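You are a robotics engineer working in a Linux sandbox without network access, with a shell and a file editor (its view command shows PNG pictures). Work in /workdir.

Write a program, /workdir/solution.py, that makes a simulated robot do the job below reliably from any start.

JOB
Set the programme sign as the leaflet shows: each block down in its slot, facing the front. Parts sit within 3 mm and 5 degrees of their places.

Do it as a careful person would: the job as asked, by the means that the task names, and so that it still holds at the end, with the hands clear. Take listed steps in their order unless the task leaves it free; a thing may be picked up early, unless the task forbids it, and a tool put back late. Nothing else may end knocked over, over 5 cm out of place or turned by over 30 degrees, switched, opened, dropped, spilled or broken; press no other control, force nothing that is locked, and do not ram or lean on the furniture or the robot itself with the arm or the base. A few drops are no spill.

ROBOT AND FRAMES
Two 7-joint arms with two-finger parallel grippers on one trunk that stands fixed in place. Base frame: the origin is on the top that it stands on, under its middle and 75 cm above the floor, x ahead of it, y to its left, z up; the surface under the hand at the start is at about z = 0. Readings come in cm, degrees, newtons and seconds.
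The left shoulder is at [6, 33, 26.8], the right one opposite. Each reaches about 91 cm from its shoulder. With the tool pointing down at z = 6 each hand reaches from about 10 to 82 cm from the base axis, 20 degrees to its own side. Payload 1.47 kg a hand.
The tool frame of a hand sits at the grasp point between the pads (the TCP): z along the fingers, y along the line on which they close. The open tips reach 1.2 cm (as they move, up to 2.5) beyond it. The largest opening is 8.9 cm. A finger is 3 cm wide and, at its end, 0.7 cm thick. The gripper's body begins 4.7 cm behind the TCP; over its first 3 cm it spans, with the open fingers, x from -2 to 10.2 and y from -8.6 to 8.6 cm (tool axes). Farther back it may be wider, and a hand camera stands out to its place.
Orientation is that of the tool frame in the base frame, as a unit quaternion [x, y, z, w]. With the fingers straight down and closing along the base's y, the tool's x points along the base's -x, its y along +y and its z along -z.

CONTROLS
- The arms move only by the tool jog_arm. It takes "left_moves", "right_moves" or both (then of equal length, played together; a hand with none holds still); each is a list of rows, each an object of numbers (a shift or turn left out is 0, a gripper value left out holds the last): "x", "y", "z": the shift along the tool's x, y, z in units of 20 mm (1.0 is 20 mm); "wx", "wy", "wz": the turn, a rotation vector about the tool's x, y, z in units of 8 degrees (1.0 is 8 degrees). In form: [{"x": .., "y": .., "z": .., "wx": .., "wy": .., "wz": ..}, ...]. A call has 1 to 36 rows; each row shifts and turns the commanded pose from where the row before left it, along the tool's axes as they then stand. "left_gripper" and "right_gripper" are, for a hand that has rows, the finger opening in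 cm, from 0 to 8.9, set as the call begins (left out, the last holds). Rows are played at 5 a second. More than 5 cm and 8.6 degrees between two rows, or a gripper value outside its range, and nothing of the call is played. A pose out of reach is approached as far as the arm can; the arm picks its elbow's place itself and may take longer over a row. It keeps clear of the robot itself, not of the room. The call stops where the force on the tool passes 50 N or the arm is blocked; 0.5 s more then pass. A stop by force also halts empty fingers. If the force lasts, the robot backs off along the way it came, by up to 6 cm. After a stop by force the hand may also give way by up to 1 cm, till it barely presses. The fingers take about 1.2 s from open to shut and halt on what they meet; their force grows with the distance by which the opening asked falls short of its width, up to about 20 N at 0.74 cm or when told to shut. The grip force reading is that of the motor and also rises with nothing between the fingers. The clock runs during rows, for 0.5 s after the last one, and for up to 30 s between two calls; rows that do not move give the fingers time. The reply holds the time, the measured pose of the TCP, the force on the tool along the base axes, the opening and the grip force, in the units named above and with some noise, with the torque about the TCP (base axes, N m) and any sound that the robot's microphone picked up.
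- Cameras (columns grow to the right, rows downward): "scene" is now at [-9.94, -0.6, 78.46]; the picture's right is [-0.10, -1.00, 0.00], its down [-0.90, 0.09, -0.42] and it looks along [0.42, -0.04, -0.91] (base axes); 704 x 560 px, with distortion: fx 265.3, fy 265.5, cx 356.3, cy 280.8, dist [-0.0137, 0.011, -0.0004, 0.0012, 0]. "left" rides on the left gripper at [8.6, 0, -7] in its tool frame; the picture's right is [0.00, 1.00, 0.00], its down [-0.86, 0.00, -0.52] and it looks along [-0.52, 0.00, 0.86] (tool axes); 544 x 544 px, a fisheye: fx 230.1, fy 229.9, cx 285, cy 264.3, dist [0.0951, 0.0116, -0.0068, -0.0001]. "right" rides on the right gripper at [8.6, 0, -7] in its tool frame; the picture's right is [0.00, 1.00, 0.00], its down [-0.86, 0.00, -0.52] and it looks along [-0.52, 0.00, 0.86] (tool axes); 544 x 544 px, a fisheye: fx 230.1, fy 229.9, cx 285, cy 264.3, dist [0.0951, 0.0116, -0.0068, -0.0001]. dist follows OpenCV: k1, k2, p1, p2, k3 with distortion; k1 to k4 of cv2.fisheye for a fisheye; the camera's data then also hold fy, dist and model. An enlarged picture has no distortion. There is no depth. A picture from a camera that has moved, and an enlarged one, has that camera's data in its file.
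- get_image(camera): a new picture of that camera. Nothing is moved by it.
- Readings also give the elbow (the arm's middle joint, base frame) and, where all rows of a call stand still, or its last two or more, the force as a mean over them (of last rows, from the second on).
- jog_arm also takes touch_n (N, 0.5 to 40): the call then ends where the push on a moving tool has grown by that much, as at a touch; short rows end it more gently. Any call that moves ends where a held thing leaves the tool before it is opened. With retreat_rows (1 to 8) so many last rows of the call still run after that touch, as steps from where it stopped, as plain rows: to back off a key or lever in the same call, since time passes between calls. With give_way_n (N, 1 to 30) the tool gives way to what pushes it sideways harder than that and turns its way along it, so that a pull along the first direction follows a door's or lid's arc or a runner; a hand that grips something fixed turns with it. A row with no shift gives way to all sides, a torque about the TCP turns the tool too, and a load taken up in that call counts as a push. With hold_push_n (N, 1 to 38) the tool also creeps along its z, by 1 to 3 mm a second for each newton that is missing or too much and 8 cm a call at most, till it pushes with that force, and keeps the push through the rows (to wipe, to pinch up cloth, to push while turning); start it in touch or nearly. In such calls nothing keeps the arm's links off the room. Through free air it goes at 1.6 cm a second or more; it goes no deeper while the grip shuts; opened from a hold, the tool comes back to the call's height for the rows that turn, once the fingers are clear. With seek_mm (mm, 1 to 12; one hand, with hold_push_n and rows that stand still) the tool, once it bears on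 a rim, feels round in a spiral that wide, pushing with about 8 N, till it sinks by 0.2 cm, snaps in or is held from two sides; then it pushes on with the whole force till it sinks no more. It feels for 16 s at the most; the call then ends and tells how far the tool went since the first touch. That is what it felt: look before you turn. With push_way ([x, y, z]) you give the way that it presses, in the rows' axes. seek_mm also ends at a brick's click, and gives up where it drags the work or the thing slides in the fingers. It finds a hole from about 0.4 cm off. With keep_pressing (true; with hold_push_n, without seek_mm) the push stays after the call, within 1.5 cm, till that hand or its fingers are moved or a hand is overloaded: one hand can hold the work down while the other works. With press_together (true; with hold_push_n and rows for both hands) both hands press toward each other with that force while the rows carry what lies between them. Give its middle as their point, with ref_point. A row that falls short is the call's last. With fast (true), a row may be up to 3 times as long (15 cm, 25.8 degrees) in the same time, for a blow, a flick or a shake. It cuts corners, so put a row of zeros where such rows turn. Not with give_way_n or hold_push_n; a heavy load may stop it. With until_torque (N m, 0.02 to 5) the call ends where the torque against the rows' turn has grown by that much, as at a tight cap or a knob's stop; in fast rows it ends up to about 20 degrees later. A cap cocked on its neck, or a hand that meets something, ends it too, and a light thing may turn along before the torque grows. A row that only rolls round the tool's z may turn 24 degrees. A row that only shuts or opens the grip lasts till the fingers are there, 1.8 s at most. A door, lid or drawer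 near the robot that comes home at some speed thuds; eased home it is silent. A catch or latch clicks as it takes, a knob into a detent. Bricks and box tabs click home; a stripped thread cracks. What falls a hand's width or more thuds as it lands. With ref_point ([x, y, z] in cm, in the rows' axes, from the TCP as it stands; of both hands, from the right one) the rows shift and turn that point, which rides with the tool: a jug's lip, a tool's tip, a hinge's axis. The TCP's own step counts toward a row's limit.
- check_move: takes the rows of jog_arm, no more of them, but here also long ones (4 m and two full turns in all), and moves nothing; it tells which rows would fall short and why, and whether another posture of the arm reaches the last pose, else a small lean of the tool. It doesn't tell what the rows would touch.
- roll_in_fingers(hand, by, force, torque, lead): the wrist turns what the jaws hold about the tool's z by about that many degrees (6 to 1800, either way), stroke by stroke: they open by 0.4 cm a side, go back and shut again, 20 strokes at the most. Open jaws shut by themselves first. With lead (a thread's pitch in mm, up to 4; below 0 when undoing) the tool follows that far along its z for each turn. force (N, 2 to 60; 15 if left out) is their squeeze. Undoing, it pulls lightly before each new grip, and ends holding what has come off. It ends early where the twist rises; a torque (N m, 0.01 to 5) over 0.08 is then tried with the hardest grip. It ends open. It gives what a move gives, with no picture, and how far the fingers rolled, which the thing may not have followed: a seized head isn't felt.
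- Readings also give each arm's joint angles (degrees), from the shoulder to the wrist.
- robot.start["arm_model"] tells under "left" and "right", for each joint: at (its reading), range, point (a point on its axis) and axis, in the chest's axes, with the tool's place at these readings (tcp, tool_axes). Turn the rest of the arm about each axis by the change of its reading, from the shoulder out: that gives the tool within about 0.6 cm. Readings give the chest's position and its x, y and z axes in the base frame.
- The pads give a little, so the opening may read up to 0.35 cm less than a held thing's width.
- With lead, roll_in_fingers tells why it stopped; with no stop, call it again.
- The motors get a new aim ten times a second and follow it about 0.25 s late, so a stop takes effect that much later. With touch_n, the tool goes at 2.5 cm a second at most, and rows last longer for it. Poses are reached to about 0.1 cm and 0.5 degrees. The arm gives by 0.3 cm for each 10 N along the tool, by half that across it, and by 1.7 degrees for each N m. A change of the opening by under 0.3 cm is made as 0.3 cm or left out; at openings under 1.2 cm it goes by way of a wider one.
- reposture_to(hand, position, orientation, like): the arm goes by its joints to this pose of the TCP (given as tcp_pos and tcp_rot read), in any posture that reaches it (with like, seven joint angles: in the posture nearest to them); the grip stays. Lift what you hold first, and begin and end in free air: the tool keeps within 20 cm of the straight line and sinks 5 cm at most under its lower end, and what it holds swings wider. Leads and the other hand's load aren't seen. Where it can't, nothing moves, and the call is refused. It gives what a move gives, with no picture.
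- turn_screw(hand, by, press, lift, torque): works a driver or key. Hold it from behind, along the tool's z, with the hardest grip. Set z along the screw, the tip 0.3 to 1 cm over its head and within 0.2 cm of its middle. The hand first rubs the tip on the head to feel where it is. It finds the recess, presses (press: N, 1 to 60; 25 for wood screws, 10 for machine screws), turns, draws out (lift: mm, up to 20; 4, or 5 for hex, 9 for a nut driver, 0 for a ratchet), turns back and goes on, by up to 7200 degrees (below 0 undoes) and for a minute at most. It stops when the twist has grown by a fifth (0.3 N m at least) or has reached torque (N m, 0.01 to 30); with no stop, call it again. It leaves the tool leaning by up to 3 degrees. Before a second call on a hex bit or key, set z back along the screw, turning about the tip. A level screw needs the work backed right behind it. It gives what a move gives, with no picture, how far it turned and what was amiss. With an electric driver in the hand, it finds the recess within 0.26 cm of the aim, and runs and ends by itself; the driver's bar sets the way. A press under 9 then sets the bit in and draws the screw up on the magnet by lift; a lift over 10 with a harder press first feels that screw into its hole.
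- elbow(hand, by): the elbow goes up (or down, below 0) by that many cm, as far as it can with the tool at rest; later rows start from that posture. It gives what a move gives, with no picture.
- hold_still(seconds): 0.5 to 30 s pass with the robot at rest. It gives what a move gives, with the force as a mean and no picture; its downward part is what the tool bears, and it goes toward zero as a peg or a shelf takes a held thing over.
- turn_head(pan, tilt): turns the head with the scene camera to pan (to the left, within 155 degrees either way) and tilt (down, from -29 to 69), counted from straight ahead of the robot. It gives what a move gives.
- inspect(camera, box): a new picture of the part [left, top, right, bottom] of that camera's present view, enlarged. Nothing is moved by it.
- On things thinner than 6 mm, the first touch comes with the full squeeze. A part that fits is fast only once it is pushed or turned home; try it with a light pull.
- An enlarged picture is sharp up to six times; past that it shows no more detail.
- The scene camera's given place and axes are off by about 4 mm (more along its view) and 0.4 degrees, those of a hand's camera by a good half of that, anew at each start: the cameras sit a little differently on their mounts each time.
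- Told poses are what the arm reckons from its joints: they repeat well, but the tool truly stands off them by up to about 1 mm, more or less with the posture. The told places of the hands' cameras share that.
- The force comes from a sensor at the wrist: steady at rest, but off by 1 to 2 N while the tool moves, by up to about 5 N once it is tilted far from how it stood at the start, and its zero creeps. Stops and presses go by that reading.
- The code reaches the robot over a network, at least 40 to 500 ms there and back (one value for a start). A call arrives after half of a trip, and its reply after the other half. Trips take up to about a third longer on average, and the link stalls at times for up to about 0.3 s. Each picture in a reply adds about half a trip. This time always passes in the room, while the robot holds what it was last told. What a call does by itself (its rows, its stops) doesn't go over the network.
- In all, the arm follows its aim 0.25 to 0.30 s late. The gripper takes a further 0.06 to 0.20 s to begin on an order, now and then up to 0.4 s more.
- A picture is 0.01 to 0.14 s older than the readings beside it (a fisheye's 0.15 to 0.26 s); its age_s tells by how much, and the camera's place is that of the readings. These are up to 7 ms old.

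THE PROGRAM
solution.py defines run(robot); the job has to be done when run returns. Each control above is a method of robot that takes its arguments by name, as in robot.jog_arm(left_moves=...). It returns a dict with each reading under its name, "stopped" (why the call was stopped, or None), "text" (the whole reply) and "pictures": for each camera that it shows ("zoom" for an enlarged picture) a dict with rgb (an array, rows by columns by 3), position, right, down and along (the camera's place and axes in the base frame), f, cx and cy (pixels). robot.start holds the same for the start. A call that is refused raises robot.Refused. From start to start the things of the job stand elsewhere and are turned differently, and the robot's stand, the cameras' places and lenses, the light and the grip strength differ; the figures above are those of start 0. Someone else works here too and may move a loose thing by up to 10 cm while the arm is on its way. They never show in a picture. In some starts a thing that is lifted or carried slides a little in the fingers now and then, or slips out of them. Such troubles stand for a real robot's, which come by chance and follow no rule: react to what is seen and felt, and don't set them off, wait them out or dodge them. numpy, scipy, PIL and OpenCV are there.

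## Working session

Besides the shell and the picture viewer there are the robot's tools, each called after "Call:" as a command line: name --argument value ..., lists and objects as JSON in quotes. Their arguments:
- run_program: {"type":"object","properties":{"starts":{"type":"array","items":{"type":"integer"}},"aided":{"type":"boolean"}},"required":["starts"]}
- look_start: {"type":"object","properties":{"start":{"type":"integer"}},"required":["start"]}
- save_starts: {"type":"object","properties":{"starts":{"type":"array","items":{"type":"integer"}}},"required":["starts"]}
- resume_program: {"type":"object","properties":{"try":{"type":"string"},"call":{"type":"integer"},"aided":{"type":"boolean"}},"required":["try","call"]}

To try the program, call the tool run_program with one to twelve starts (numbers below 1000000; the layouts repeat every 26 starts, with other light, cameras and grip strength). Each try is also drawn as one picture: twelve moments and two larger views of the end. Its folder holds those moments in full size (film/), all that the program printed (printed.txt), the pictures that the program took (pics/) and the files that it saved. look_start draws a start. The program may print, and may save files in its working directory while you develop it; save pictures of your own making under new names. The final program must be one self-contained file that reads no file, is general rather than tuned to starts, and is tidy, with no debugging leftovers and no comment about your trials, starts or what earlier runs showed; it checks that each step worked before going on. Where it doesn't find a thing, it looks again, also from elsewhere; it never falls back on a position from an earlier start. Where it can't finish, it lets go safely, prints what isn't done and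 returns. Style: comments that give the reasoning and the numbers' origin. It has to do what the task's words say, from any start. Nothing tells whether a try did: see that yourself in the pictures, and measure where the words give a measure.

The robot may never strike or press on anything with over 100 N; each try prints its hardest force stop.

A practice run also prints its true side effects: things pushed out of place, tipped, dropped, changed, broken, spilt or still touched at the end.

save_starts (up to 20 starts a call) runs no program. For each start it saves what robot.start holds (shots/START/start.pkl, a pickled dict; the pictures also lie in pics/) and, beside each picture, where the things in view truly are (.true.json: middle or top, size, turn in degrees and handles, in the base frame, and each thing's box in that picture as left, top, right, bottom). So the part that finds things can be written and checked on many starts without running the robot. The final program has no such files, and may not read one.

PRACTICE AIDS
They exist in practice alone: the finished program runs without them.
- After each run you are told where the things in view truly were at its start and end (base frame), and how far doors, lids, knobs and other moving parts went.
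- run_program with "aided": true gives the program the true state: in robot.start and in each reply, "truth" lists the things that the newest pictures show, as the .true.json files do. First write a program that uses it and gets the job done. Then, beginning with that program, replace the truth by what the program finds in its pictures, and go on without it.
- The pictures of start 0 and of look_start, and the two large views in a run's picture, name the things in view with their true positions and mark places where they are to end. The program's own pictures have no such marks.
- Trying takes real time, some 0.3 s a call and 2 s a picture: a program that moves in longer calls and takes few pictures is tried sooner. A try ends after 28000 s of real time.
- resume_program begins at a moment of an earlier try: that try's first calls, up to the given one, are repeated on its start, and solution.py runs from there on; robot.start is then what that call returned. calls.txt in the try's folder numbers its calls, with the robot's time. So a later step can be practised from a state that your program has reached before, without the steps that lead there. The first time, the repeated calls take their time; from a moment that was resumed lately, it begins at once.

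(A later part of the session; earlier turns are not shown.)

View /workdir/dev/a.png

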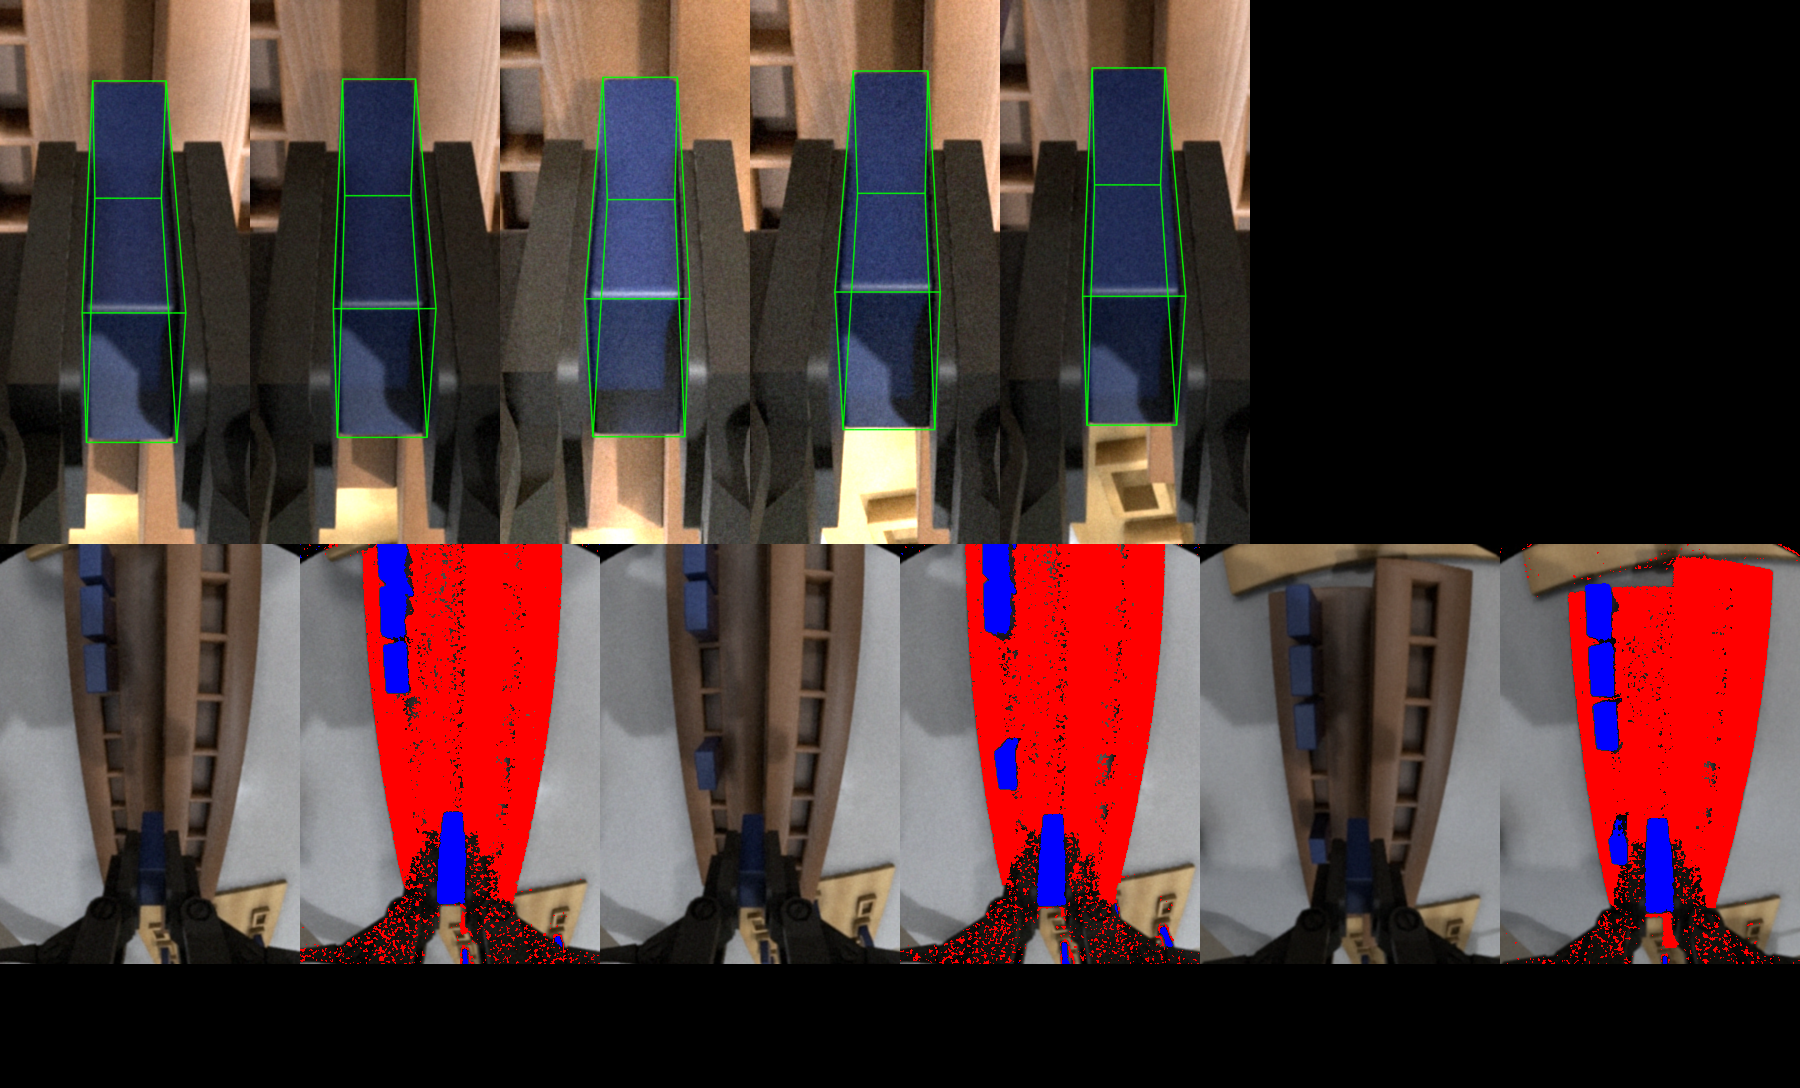

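```bash
cd /workdir && wc -l src/* dev/shim.py && cat src/a_geometry.py src/b_vision.py
```

```text
  187 src/a_geometry.py
  215 src/b_vision.py
  219 src/c_things.py
  180 src/d_arm.py
  429 src/e_job.py
   68 dev/shim.py
 1298 total
"""Sets the programme sign as the leaflet shows it.

The head camera finds the stand, the leaflet and the blocks. A block is told by comparing its
face with the leaflet's tiles, so neither the text nor the font is built in. Each block is then
measured again by a hand camera, taken by its faces, and felt into its slot. A block that can't
go straight there (it lies, has slid in the fingers, or no one grip reaches both places) is first
stood up on the bare table. Whatever comes as a surprise leads to a new look at the whole table.

Lengths are in cm, angles in degrees, forces in N. A pose is a 4 x 4 matrix in the base frame.
Block, stand and leaflet all have x along the reading direction, y to the back and z up.
"""
import copy
import itertools
from collections import namedtuple

import cv2
import numpy as np
from numpy.linalg import inv, norm
from scipy.ndimage import binary_fill_holes, gaussian_filter1d
from scipy.optimize import least_squares
from scipy.spatial.transform import Rotation

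# The things' own sizes, measured in enlarged pictures.
BLOCK = np.array([1.3, 0.6, 2.3])       # half sizes of a block
ROUNDING = 0.08                         # radius of its edges
STAND = np.array([16.0, 5.5])           # half length and half depth of the stand
RISER = 0.95                            # y where its upper step begins
STEPS = ((-2.77, 2.8), (3.21, 6.8))     # y of the slots and height, for lower and upper step
COLUMNS, PITCH = 10, 3.05               # slots in a step, and their spacing
SLOT = np.array([1.36, 0.66])           # half sizes of a slot's mouth
DEPTH = 1.2                             # of a slot, and of a pocket in the trays
POCKET = np.array([1.95, 1.25])         # half outer sizes of a pocket
BOARD = 0.9                             # thickness of a tray
SHEET = np.array([21.0, 29.7])          # half width and height of the leaflet (A3)
BARS, BAR = (5.8, 16.15), 19.8          # heights of its two brown bars, and their half length
TILE_RISE, TILE_PITCH = 3.45, 3.875     # a tile's middle above its bar, and the tiles' spacing

UP = np.array([0.0, 0.0, 1.0])
DOWN = np.diag([1.0, -1.0, -1.0, 1.0])  # a tool that points down, its camera towards +x
CORNERS = np.array(list(itertools.product((-1, 1), repeat=3)), float)


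class Surprise(Exception):
    """The world is not as it was last seen, or a step did not work."""


# ---------------------------------------------------------------- geometry

def frame(position=(0, 0, 0), axes=np.eye(3)):
    pose = np.eye(4)
    pose[:3, :3], pose[:3, 3] = axes, position
    return pose


def shift(x=0.0, y=0.0, z=0.0):
    return frame((x, y, z))


def turn(x=0.0, y=0.0, z=0.0):
    """The turn by a rotation vector."""
    return frame(axes=Rotation.from_rotvec((x, y, z), degrees=True).as_matrix())


def nudge(six):
    return shift(*six[:3]) @ turn(*six[3:])


def turn_of(pose):
    return Rotation.from_matrix(pose[:3, :3]).as_rotvec(degrees=True)


def heading(vector):
    return np.degrees(np.arctan2(vector[1], vector[0]))


def level(pose, height=0.0):
    """The pose set upright at that height."""
    return shift(*pose[:2, 3], height) @ turn(z=heading(pose[:3, 0]))


def raised(pose, by):
    return shift(z=by) @ pose


def at_height(pose, height):
    return raised(pose, height - pose[2, 3])


def apply(pose, points):
    return np.asarray(points) @ pose[:3, :3].T + pose[:3, 3]


def unit(vectors):
    return vectors / norm(vectors, axis=-1, keepdims=True)


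def distance(a, b):
    return norm(a[:3, 3] - b[:3, 3])


def angle(a, b):
    return norm(turn_of(inv(a) @ b))


def lattice(xs, ys, zs):
    return np.stack(np.meshgrid(xs, ys, zs, indexing='ij'), -1).squeeze()


class Box(namedtuple('Box', 'pose half')):
    @classmethod
    def spanning(cls, pose, low, high):
        low, high = np.array(low, float), np.array(high, float)
        return cls(pose @ shift(*(low + high) / 2), abs(high - low) / 2)

    def corners(self):
        return apply(self.pose, CORNERS * self.half)

    def skin(self, spacing):
        """Points on its faces."""
        points = lattice(*[np.linspace(-h, h, int(2 * h / spacing) + 2) for h in self.half])
        return apply(self.pose, points[(abs(points) >= self.half - 1e-6).any(-1)])

    def gap(self, points):
        """How far outside the points lie (below 0: inside)."""
        beyond = abs(apply(inv(self.pose), points)) - self.half
        return norm(np.maximum(beyond, 0), axis=-1) + np.minimum(beyond.max(-1), 0)

    def hides(self, points, eye):
        """Whether the line of sight passes through the box; its own faces stay in view."""
        back, half = inv(self.pose), self.half - 0.02
        start = apply(back, eye)
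        way = apply(back, points) - start + 1e-9
        a, b = (-half - start) / way, (half - start) / way
        enter, leave = np.minimum(a, b).max(-1), np.maximum(a, b).min(-1)
        return (0 < enter) & (enter < np.minimum(leave, 1))


def slot_pose(slot):
    """Where a seated block is, in the stand's frame. A slot is (step, column)."""
    y, top = STEPS[slot[0]]
    return shift((slot[1] - (COLUMNS - 1) / 2) * PITCH, y, top - DEPTH + BLOCK[2])


def stand_boxes(pose, filled=(), grown=0.0):
    """The two steps, and the blocks in the filled slots."""
    return ([Box.spanning(pose, (-STAND[0], front, 0), (*STAND, top))
             for front, (_, top) in zip((-STAND[1], RISER), STEPS)]
            + [Box(pose @ slot_pose(slot), BLOCK + grown) for slot in filled])


def pocket_box(pose):
    """The pocket round the foot of a block."""
    return Box.spanning(pose, (*-POCKET, -BLOCK[2]), (*POCKET, DEPTH - BLOCK[2]))


def hand_parts(narrow, wide):
    """Low and high corners, in the tool's frame, of the hand's half on the side of +y.

    First tip, finger, knuckle and lever as they sweep between the two openings (measured in
    pictures), then palm, camera and wrist.
    """
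    finger = [((-1.5, narrow / 2, near), (1.5, wide / 2 + thick, far))
              for near, far, thick in ((0.5, 2.5, 0.7), (-1.5, 0.5, 1.3), (-3, -1.5, 2.5), (-7.7, -3, 4.15))]
    return np.array(finger + [((-2, 0, -7.7), (3.5, 5, -4.7)), ((3.5, 0, -7.7), (10.2, 4, -4.7)),
                              ((-4, 0, -14), (11, 6, -7.7)), ((-5.5, 0, -30), (5.5, 5.5, -14))])


def hand_screens(tool, opening):
    """The parts of a hand that its own camera sees."""
    return [Box.spanning(tool, low * (1, side, 1), high * (1, side, 1))
            for low, high in hand_parts(opening, opening)[:5] for side in (-1, 1)]


def hand_is_clear(tool, cloud, narrow, wide, margin=0.1):
    """Whether the hand misses the points and the table; its body keeps 0.5 cm more from both."""
    parts = hand_parts(narrow, wide)
    margins = np.r_[[margin] * 3, [margin + 0.5] * 5][:, None]
    low, high = parts[:, 0] - margins, parts[:, 1] + margins
    middle, half = (low + high) / 2, (high - low) / 2
    rise = tool[2, :3] * (1, -np.sign(tool[2, 1]), 1)
    if (tool[2, 3] + middle @ rise - half @ abs(rise)).min() < 0:
        return False
    local = apply(inv(tool), cloud)
    local[:, 1] = abs(local[:, 1])
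    local = local[((local > low.min(0)) & (local < high.max(0))).all(1)]
    return not (abs(local[:, None] - middle) < half).all(2).any()


# ---------------------------------------------------------------- pictures

def colour_cast(rgb):
    """The commonest colour among bright pixels; table, leaflet and arms are all neutral."""
    pixels = rgb[::3, ::3].reshape(-1, 3).astype(float)
    pixels = pixels[(pixels.min(1) > 30) & (pixels.max(1) < 250)]
    tint = np.log(pixels) - np.log(pixels).mean(1, keepdims=True)
    cast = np.zeros(3)
    for width in (0.2, 0.15, 0.1, 0.07, 0.05, 0.05):
        weight = pixels.min(1) ** 2 * np.exp(-((tint - cast) ** 2).sum(1) / (2 * width ** 2))
        cast = weight @ tint / weight.sum()
    return np.exp(cast)


BLUENESS = np.array([-0.5, -0.5, 1.0])


def is_blue(rgb):
    """Blocks measure 0.3 and more, the table 0, wood -0.3 and less."""
    return rgb @ BLUENESS > 0.14 * (rgb.mean(-1) + 10)


def is_wood(rgb):
    return rgb @ BLUENESS < -0.14 * (rgb.mean(-1) + 10)


def is_block(rgb):
    """Seen aslant a block mirrors the tray and loses its blue, but it stays darker than all round it."""
    red = rgb[..., 0]
    return is_blue(rgb) | (~is_wood(rgb) & (red < 0.42 * np.median(red)))


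def is_brown(rgb):
    """The stand's wood and the leaflet's bars are redder than the yellowish trays and floor."""
    light = rgb.mean(-1) + 10
    return (rgb @ (1, -1.8, 0.8) > 0.03 * light) & (rgb @ (1, 0, -1) > 0.1 * light)


class View:
    """A picture that is read at points in space."""

    def __init__(self, picture, cast, correction=np.eye(4), screens=()):
        self.lens = picture
        self.rgb = cv2.GaussianBlur(picture['rgb'].astype(np.float32), (0, 0), 0.6) / cast.astype(np.float32)
        axes = np.column_stack([picture[name] for name in ('right', 'down', 'along')])
        self.pose = frame(picture['position'], Rotation.from_matrix(axes).as_matrix()) @ correction
        self.eye = self.pose[:3, 3]
        self.screens = list(screens)    # the hand's own parts

    def pixels(self, points):
        """Columns and rows of the points, and whether they are in the picture."""
        x, y, z = np.moveaxis(apply(inv(self.pose), points), -1, 0)
        model, k = self.lens.get('model'), self.lens.get('dist')
        radius = np.hypot(x, y) + 1e-9
        angle = np.arctan2(radius, z)
        if model == 'fisheye':
            scale = angle * np.polyval([*k[::-1], 1], angle ** 2) / radius
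            u, v = x * scale, y * scale
        else:
            u, v = x / np.maximum(z, 0.1), y / np.maximum(z, 0.1)
        if model == 'radial':
            r2 = u * u + v * v
            gain = np.polyval([k[4], k[1], k[0], 1], r2)
            u, v = (u * gain + 2 * k[2] * u * v + k[3] * (r2 + 2 * u * u),
                    v * gain + 2 * k[3] * u * v + k[2] * (r2 + 2 * v * v))
        column = self.lens['f'] * u + self.lens['cx']
        row = self.lens.get('fy', self.lens['f']) * v + self.lens['cy']
        rows, columns = self.rgb.shape[:2]
        # A fisheye's picture fades to black 61 degrees off its axis.
        inside = (angle < np.radians(60)) & (column > 0) & (row > 0) & (column < columns - 1) & (row < rows - 1)
        return column, row, inside

    def colours(self, points):
        """The colours at a 2-D or 3-D array of points."""
        column, row = (a.reshape(len(a), -1).astype(np.float32) for a in self.pixels(points)[:2])
        return cv2.remap(self.rgb, column, row, cv2.INTER_LINEAR).reshape(points.shape)

    def sees(self, points, screens=()):
        seen = self.pixels(points)[2]
        for box in [*self.screens, *screens]:
            seen[seen] = ~box.hides(points[seen], self.eye)
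        return seen

    def cast_on(self, points, height):
        """Where the lines of sight through the points meet a level plane."""
        way = points - self.eye
        return self.eye + way * (height - self.eye[2]) / way[..., 2:]


def level_grid(centre, radius, step):
    ticks = step * np.arange(-int(radius / step), int(radius / step) + 1)
    return lattice(centre[0] + ticks, centre[1] + ticks, centre[2])


def blobs(mask, grid, least):
    """The mask's patches of at least that area, largest first, as points of the grid."""
    count, labels, stats, _ = cv2.connectedComponentsWithStats(mask.astype(np.uint8))
    area = stats[:, cv2.CC_STAT_AREA] * norm(grid[1, 0] - grid[0, 0]) ** 2
    return [grid[labels == i] for i in np.argsort(-area) if i > 0 and area[i] >= least]


def match_outlines(view, colour, shapes, centre, radius, step, screens=()):
    """Slides the outline of each shape (a list of boxes round the origin) over the picture.

    Returns for each shape its best place at the centre's height, the area gained there
    (inside the outline: area of that colour less area of other colours), and the outline's area.
    """
    def outline(box):
        flat = view.cast_on(box.corners() + centre, centre[2]) - centre
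        return cv2.convexHull((flat[:, 1::-1] / step).astype(np.float32))

    hulls = [[outline(box) for box in shape] for shape in shapes]
    half = int(max(abs(hull).max() for parts in hulls for hull in parts)) + 1
    grid = level_grid(centre, radius + half * step, step)
    mask = binary_fill_holes(colour(view.colours(grid)))    # glyphs are holes in the blue
    evidence = (np.where(mask, 1, -1) * view.sees(grid, screens)).astype(np.float32)
    results = []
    for parts in hulls:
        stencil = np.zeros((2 * half + 1,) * 2, np.float32)
        for hull in parts:
            cv2.fillConvexPoly(stencil, np.int32(16 * (hull + half)), 1, shift=4)
        gain = cv2.GaussianBlur(cv2.matchTemplate(evidence, stencil, cv2.TM_CCORR), (3, 3), 0)
        i, j = np.unravel_index(gain.argmax(), gain.shape)
        results.append((grid[i + half, j + half], gain[i, j] * step ** 2, stencil.sum() * step ** 2))
    return results


# A short piece of an edge in a thing's frame. `contrast` weighs the colours whose rise towards
# `out` marks it (zeros: any change does); it shows `bulge` farther out, as the edge is rounded.
Edge = namedtuple('Edge', 'middle half out contrast bulge')
ANY = np.zeros(3)


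def stand_edges(eye):
    edges = []
    for (y, top), sides in zip(STEPS, (((-STAND[1], -1),), ((RISER, -1), (STAND[1], 1)))):
        top -= 0.17     # the rims are rounded, and show that much below the top
        for x in PITCH * (np.arange(COLUMNS) - (COLUMNS - 1) / 2):
            for s in (-1, 1):   # a slot is darker than its rim
                edges.append(Edge((x, y + s * SLOT[1], top), (0.9, 0, 0), (0, s, 0), (1, 0, 0), 0))
                edges.append(Edge((x + s * SLOT[0], y, top), (0, 0.4, 0), (s, 0, 0), (1, 0, 0), 0))
            edges += [Edge((x, side, top), (1, 0, 0), (0, s, 0), ANY, 0) for side, s in sides]
        edges += [Edge((s * STAND[0], y + d, top), (0, 0.6, 0), (s, 0, 0), ANY, 0)
                  for s in (-1, 1) for d in (-1.3, 0, 1.3)]
    return edges


def block_edges(eye):
    edges, core, axes = [], BLOCK - ROUNDING, np.eye(3)
    for along, s, t in itertools.product(range(3), (-1, 1), (-1, 1)):
        one, other = s * axes[along - 1], t * axes[along - 2]
        facing = [face @ eye > abs(face) @ BLOCK for face in (one, other)]
        pieces = int(round(BLOCK[along] / 0.35))
        half = axes[along] * (BLOCK[along] - 0.15) / pieces
        for k in range(1 - pieces, pieces, 2):
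            middle = (one + other) * core + k * half
            if all(facing):
                edges.append(Edge(middle + 0.7 * ROUNDING * (one + other), half, one - other, ANY, 0))
            elif any(facing):
                edges.append(Edge(middle, half, one + other, -BLUENESS, ROUNDING))
    return edges


def measure_edges(view, model, pose, screens, reach):
    """Looks across each edge in view for where it really is.

    Returns, in the thing's frame, the edges' places, the directions looked along, and how far
    along them each edge was found (nan: not at all).
    """
    eye = apply(inv(pose), view.eye)
    middle, half, out, contrast, bulge = (np.array(a, float) for a in zip(*model(eye)))
    across = unit(np.cross(middle - eye, half))
    across *= np.sign((across * out).sum(1))[:, None]
    middle = middle + bulge[:, None] * across
    seen = view.sees(apply(pose, middle + half), screens) & view.sees(apply(pose, middle - half), screens)
    middle, half, across, contrast = middle[seen], half[seen], across[seen], contrast[seen]
    if not seen.any():
        return middle, across, np.zeros(0)
    offsets, step = np.linspace(-reach, reach, 41, retstep=True)
    points = (middle[:, None, None] + np.linspace(-1, 1, 10)[:, None, None] * half[:, None, None]
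              + offsets[:, None] * across[:, None, None])
    profile = view.colours(apply(pose, points)).mean(1) + 8
    slope = gaussian_filter1d(profile, 0.03 / step, axis=1, order=1, mode='nearest')
    slope /= step * profile.mean((1, 2))[:, None, None]
    strength = np.where(contrast.any(1)[:, None], (slope * contrast[:, None]).sum(2), norm(slope, axis=2))
    peak = np.clip(strength.argmax(1), 1, len(offsets) - 2)
    before, at, after = (strength[np.arange(len(peak)), peak + d] for d in (-1, 0, 1))
    found = offsets[peak] + step * 0.5 * (before - after) / (before - 2 * at + after - 1e-9)
    # A true edge changes the colour by about a tenth or more within a millimetre.
    return middle, across, np.where((at >= before) & (at >= after) & (at > 1.0), found, np.nan)


def fit_edges(views, model, pose, slack, screens, reaches=(0.4, 0.3, 0.2, 0.2), axes=np.eye(4)):
    """Moves the pose till the model's edges lie on those in the pictures.

    `slack` is how far it may be off along and about `axes`. Returns the pose and the share of
    the edges in view that were found within a millimetre of their place.
    """
    own = np.kron(np.eye(2), axes[:3, :3].T @ pose[:3, :3])
    moved, stiffness = np.zeros(6), own.T / np.square(slack) @ own
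    for reach in reaches:
        measured = [measure_edges(view, model, pose, screens(pose), reach) for view in views]
        middle, across, found = (np.concatenate(a) for a in zip(*measured))
        if len(found) < 4:
            return pose, 0.0
        lever = np.c_[across, np.radians(np.cross(middle, across))][np.isfinite(found)]
        miss, change = found[np.isfinite(found)], np.zeros(6)
        for spread in reach * np.array([1, 0.6, 0.4, 0.25, 0.2, 0.2]):
            weight = 1 / (spread ** 2 + (lever @ change - miss) ** 2)   # Cauchy: strays count little
            change = np.linalg.solve(lever.T * weight @ lever + stiffness,
                                     lever.T * weight @ miss - stiffness @ moved)
        pose, moved = pose @ nudge(change), moved + change
    return pose, np.sum(abs(lever @ change - miss) < 0.1) / len(found)
```

```bash
cd /workdir && cat src/c_things.py
```

```text
# ---------------------------------------------------------------- the things

def search_stand(view, filled=(), screens=()):
    """Two rough poses, half a turn apart, where the outline covers most of the stand's colours."""
    def colour(rgb):
        return is_brown(rgb) | is_blue(rgb) if filled else is_brown(rgb)

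    def best(yaws, centre, radius, step):
        shapes = [stand_boxes(turn(z=yaw) @ shift(z=-centre[2]), filled) for yaw in yaws]
        results = match_outlines(view, colour, shapes, centre, radius, step, screens)
        return max(((gain, yaw, place) for yaw, (place, gain, _) in zip(yaws, results)), key=lambda r: r[0])

    grid = level_grid((30, 0, 4), 45, 0.5)
    patches = blobs(colour(view.colours(grid)) & view.sees(grid, screens), grid, 30)[:3]
    if not patches:
        raise Surprise('the stand is not in view')
    _, yaw, centre = max((best(range(0, 360, 6), patch.mean(0), 10, 0.5) for patch in patches), key=lambda r: r[0])
    ways = [best(yaw + flip + np.arange(-8, 9), centre, 4, 0.2) for flip in (0, 180)]
    return [shift(*place[:2]) @ turn(z=yaw) for _, yaw, place in ways]


def fit_stand(view, guesses, filled=(), screens=()):
    """The best fit from those guesses, and the share of edges found."""
    def own_screens(pose):
        return [*screens, *stand_boxes(raised(pose, -0.17), filled, 0.3)]

    return max((fit_edges([view], stand_edges, guess, (1, 1, 0.3, 0.5, 0.5, 3), own_screens,
                          (0.8, 0.5, 0.35, 0.25, 0.2)) for guess in guesses), key=lambda fit: fit[1])


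def solve_mount(views, stands):
    """How a hand camera sits on its mount, from the stand as it was seen from several sides.

    With the right correction all views show one and the same stand, level on the table.
    """
    marks = np.array([slot_pose((step, column))[:3, 3] for step in (0, 1) for column in (1, 8)])
    seen = [apply(inv(view.pose) @ stand, marks) for view, stand in zip(views, stands)]

    def placed(x):
        return level(stands[0]) @ shift(x[6], x[7]) @ turn(z=x[8])

    def misses(x):
        apart = [apply(view.pose @ nudge(x[:6]), own) - apply(placed(x), marks) for view, own in zip(views, seen)]
        return np.r_[np.ravel(apart), 0.2 * x[:6]]  # 0.07 cm of noise against 0.35 cm or degrees of play

    result = least_squares(misses, np.zeros(9))
    return nudge(result.x[:6]), placed(result.x), abs(result.fun[:-6]).max()


def find_leaflet(view):
    """The leaflet's pose (origin amid its lower edge), from the two brown bars with blue above them."""
    grid = level_grid((50, 0, 10), 45, 0.25)
    bars = []
    for patch in blobs(is_brown(view.colours(grid)) & view.sees(grid), grid, 25):
        middle = patch.mean(0)
        way = np.linalg.svd(patch - middle, full_matrices=False)[2][0]
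        way *= -np.sign(np.cross(middle - view.eye, way)[2])    # from left to right
        along, beyond = (patch - middle) @ way, np.cross(UP, way)
        above = middle + np.linspace(-15, 15, 60)[:, None, None] * way + np.arange(2, 6)[:, None] * beyond
        if np.ptp(along) > 30 and np.ptp(patch @ beyond) < 5 and is_blue(view.colours(above)).mean() > 0.25:
            bars.append([middle + along.min() * way, middle + along.max() * way])
    if len(bars) != len(BARS):
        raise Surprise('the leaflet is not in view')
    ends = np.concatenate(sorted(bars, key=lambda bar: norm(np.mean(bar, 0) - view.eye)))
    model = [(side * BAR, 0, height) for height in BARS for side in (-1, 1)]

    def placed(x):
        return shift(x[0], x[1]) @ turn(z=x[2]) @ turn(x=-x[3])

    guess = [*ends[:2, :2].mean(0), heading(ends[1] - ends[0]), 30]
    return placed(least_squares(lambda x: (view.cast_on(apply(placed(x), model), 10) - ends).ravel(), guess).x)


def sheet_grid(pose, half_width, half_height, step):
    """Points on the pose's x-z plane, in rows from the top down."""
    xs, zs = (step * np.arange(-int(half / step), int(half / step) + 1) for half in (half_width, half_height))
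    return apply(pose, lattice(xs, 0, zs[::-1]).swapaxes(0, 1))


def trace_glyph(view, grid):
    """The white mark on a blue ground, scaled to one height; None if there is none."""
    rgb = view.colours(grid)
    red = cv2.GaussianBlur(rgb[..., 0], (0, 0), 1)      # red parts white from blue best
    ground = np.percentile(red, 25)
    _, labels = cv2.connectedComponents((red > (ground + np.percentile(red, 99)) / 2).astype(np.uint8))
    rim = np.r_[labels[0], labels[-1], labels[:, 0], labels[:, -1], 0]
    mark = ~np.isin(labels, rim)                        # what reaches the rim is not the glyph
    if mark.mean() < 0.01 or red[mark].mean() < 1.5 * ground + 5:
        return None
    rows, columns = np.nonzero(mark)
    ink = np.clip((red - ground) / (red[mark].mean() - ground), 0, 1) * cv2.dilate(np.uint8(mark), np.ones((7, 7)))
    middle = np.array([columns.min() + columns.max(), rows.min() + rows.max()]) / 2
    scale = 32 / (np.ptp(rows) + 1)
    image = cv2.warpAffine(np.float32(ink), np.c_[scale * np.eye(2), 23.5 - scale * middle], (48, 48))
    return cv2.GaussianBlur(image, (0, 0), 1.0)


MATCH = 0.95    # a glyph correlates with its tile by 0.97 or more, look-alikes (5 and S) by 0.91


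def likeness(glyph, tile):
    return cv2.matchTemplate(np.pad(glyph, 2), tile, cv2.TM_CCOEFF_NORMED).max()


def read_leaflet(view, pose):
    """The glyph wanted in each slot that is not to stay empty."""
    tiles = {}
    for step, column in itertools.product(range(len(STEPS)), range(COLUMNS)):
        middle = shift((column - (COLUMNS - 1) / 2) * TILE_PITCH, 0, BARS[step] + TILE_RISE)
        grid = sheet_grid(pose @ middle, 1.8, 2.5, 0.06)
        if is_blue(view.colours(grid)).mean() > 0.3:
            tiles[step, column] = trace_glyph(view, grid)
            if tiles[step, column] is None or not view.sees(grid).all():
                raise Surprise('a tile of the leaflet cannot be read')
    return tiles


RESTING = (0.5, 0.5, 0.02, 0.3, 0.3, 8)     # slack of a block whose height and lean are known


class Block:
    """A block outside the stand. Its front and top are known only once a glyph has been read."""

    def __init__(self, pose, pocketed, quality):
        self.pose, self.pocketed, self.quality = pose, pocketed, quality
        self.slots = set()      # those whose tile it matches
        self.marked = False     # a glyph was seen on it, wanted or not
        self.examined = False   # a hand camera has been round it
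        self.restage = False

    def screens(self, pose):
        return [pocket_box(pose)] if self.pocketed else []

    def upright(self):
        return self.pose[2, 2] > 0.98

    def read(self, views, tiles):
        """Compares the faces in view with the tiles, and turns the pose to face as the glyph does."""
        best = MATCH
        flips = [self.pose @ flip for flip in (np.eye(4), turn(z=180), turn(x=180), turn(y=180))]
        for view, pose in itertools.product(views, flips[:2] if self.pocketed else flips):
            grid = sheet_grid(pose @ shift(0, -BLOCK[1], 0.55), 1.25, 1.65, 0.04)   # glyphs sit high
            if unit(view.eye - pose[:3, 3]) @ pose[:3, 1] > -0.2 or view.sees(grid).mean() < 0.9:
                continue
            glyph = trace_glyph(view, grid)
            if glyph is not None:
                self.marked = True
                scores = {slot: likeness(glyph, tile) for slot, tile in tiles.items()}
                if max(scores.values()) > best:
                    best = max(scores.values())
                    self.pose, self.slots = pose, {slot for slot in scores if scores[slot] > best - 0.025}


def blue_patches(view, centre, radius, screens):
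    """Patches of blue on a level plane, each at least half as large as a block's top."""
    grid = level_grid(centre, radius, 0.15)
    mask = binary_fill_holes(is_blue(view.colours(grid)))
    mask[mask] = view.sees(view.cast_on(grid[mask], 0), screens)
    return blobs(cv2.morphologyEx(np.uint8(mask), cv2.MORPH_OPEN, np.ones((3, 3))), grid, 1.5)


def best_block(views, guesses, slack, screens):
    """Fits the edges from each guess (a pose, and whether it is in a pocket) and keeps the best."""
    blocks = []
    for pose, pocketed in guesses:
        block = Block(pose, pocketed, 0.0)
        block.pose, block.quality = fit_edges(views, block_edges, pose, slack,
                                              lambda pose: [*screens, *block.screens(pose)])
        blocks.append(block)
    return max(blocks, key=lambda block: block.quality)


def block_from_one_view(view, point, screens):
    """The block that shows at that point, taken to rest flat on one of its faces."""
    foot = view.cast_on(point, 3.5) * (1, 1, 0)
    before = view.colours(level_grid(foot + 1.5 * unit((view.eye - foot) * (1, 1, 0)) + UP, 1.5, 0.25))
    on_tray = is_wood(before).sum() > 0.7 * (~is_block(before)).sum()
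    ground = BOARD if on_tray else 0.0
    whole, above_rim = Box(np.eye(4), BLOCK), Box.spanning(np.eye(4), (*-BLOCK[:2], DEPTH - BLOCK[2]), BLOCK)
    rests = [(rest, whole, height) for rest, height in zip((turn(y=90), turn(x=90), np.eye(4)), BLOCK)]
    if on_tray:
        rests.append((np.eye(4), above_rim, BLOCK[2]))
    guesses = []
    for rest, part, height in rests:
        turns = [turn(z=yaw) @ rest for yaw in range(0, 180, 10)]
        results = match_outlines(view, is_block, [[Box(t @ part.pose, part.half)] for t in turns],
                                 view.cast_on(point, ground + height), 1.5, 0.08, screens)
        guesses += [(gain, shift(*place) @ t, part is above_rim) for t, (place, gain, _) in zip(turns, results)]
    guesses.sort(key=lambda guess: -guess[0])
    return best_block([view], [guess[1:] for guess in guesses[:5]], RESTING, screens)


def crossing(eyes, points):
    """The point nearest to all the lines of sight."""
    squashes = [np.eye(3) - np.outer(way, way) for way in unit(np.subtract(points, eyes))]
    return np.linalg.lstsq(sum(squashes), sum(s @ eye for s, eye in zip(squashes, eyes)), rcond=None)[0]


def block_from_views(views, near, screens, seats):
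    """The block near that point, in whatever pose, from two or more views. `seats` are likely poses."""
    eyes, points = [view.eye for view in views], []
    for view in views:
        middles = [patch.mean(0) for patch in blue_patches(view, near, 6, screens)]
        if not middles:
            return None
        points.append(min(middles, key=lambda middle: norm(middle - near)))
    centre = crossing(eyes, points)
    # Flat on each face, and leaning: the top's direction in steps of 20 degrees, rolled about it.
    turns = [turn(z=yaw) @ rest for rest in (np.eye(4), turn(x=90), turn(y=90)) for yaw in range(0, 180, 10)]
    turns += [turn(z=yaw) @ turn(x=lean) @ turn(z=roll) for lean in (15, 35, 55, 75)
              for yaw in np.arange(0, 360, 20 / np.sin(np.radians(lean + 10))) for roll in range(0, 180, 30)]
    shapes = [[Box(t, BLOCK)] for t in turns]
    results = list(zip(*[match_outlines(view, is_block, shapes, centre, 1.2, 0.12, screens) for view in views]))
    order = np.argsort([-sum(gain for _, gain, _ in result) for result in results])
    guesses = [(shift(*crossing(eyes, [place for place, _, _ in results[i]])) @ turns[i], False) for i in order[:6]]
    guesses += [(seat, True) for seat in seats if norm(seat[:3, 3] - centre) < 2.5]
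    return best_block(views, guesses, (0.5, 0.5, 0.5, 10, 10, 10), screens)
```

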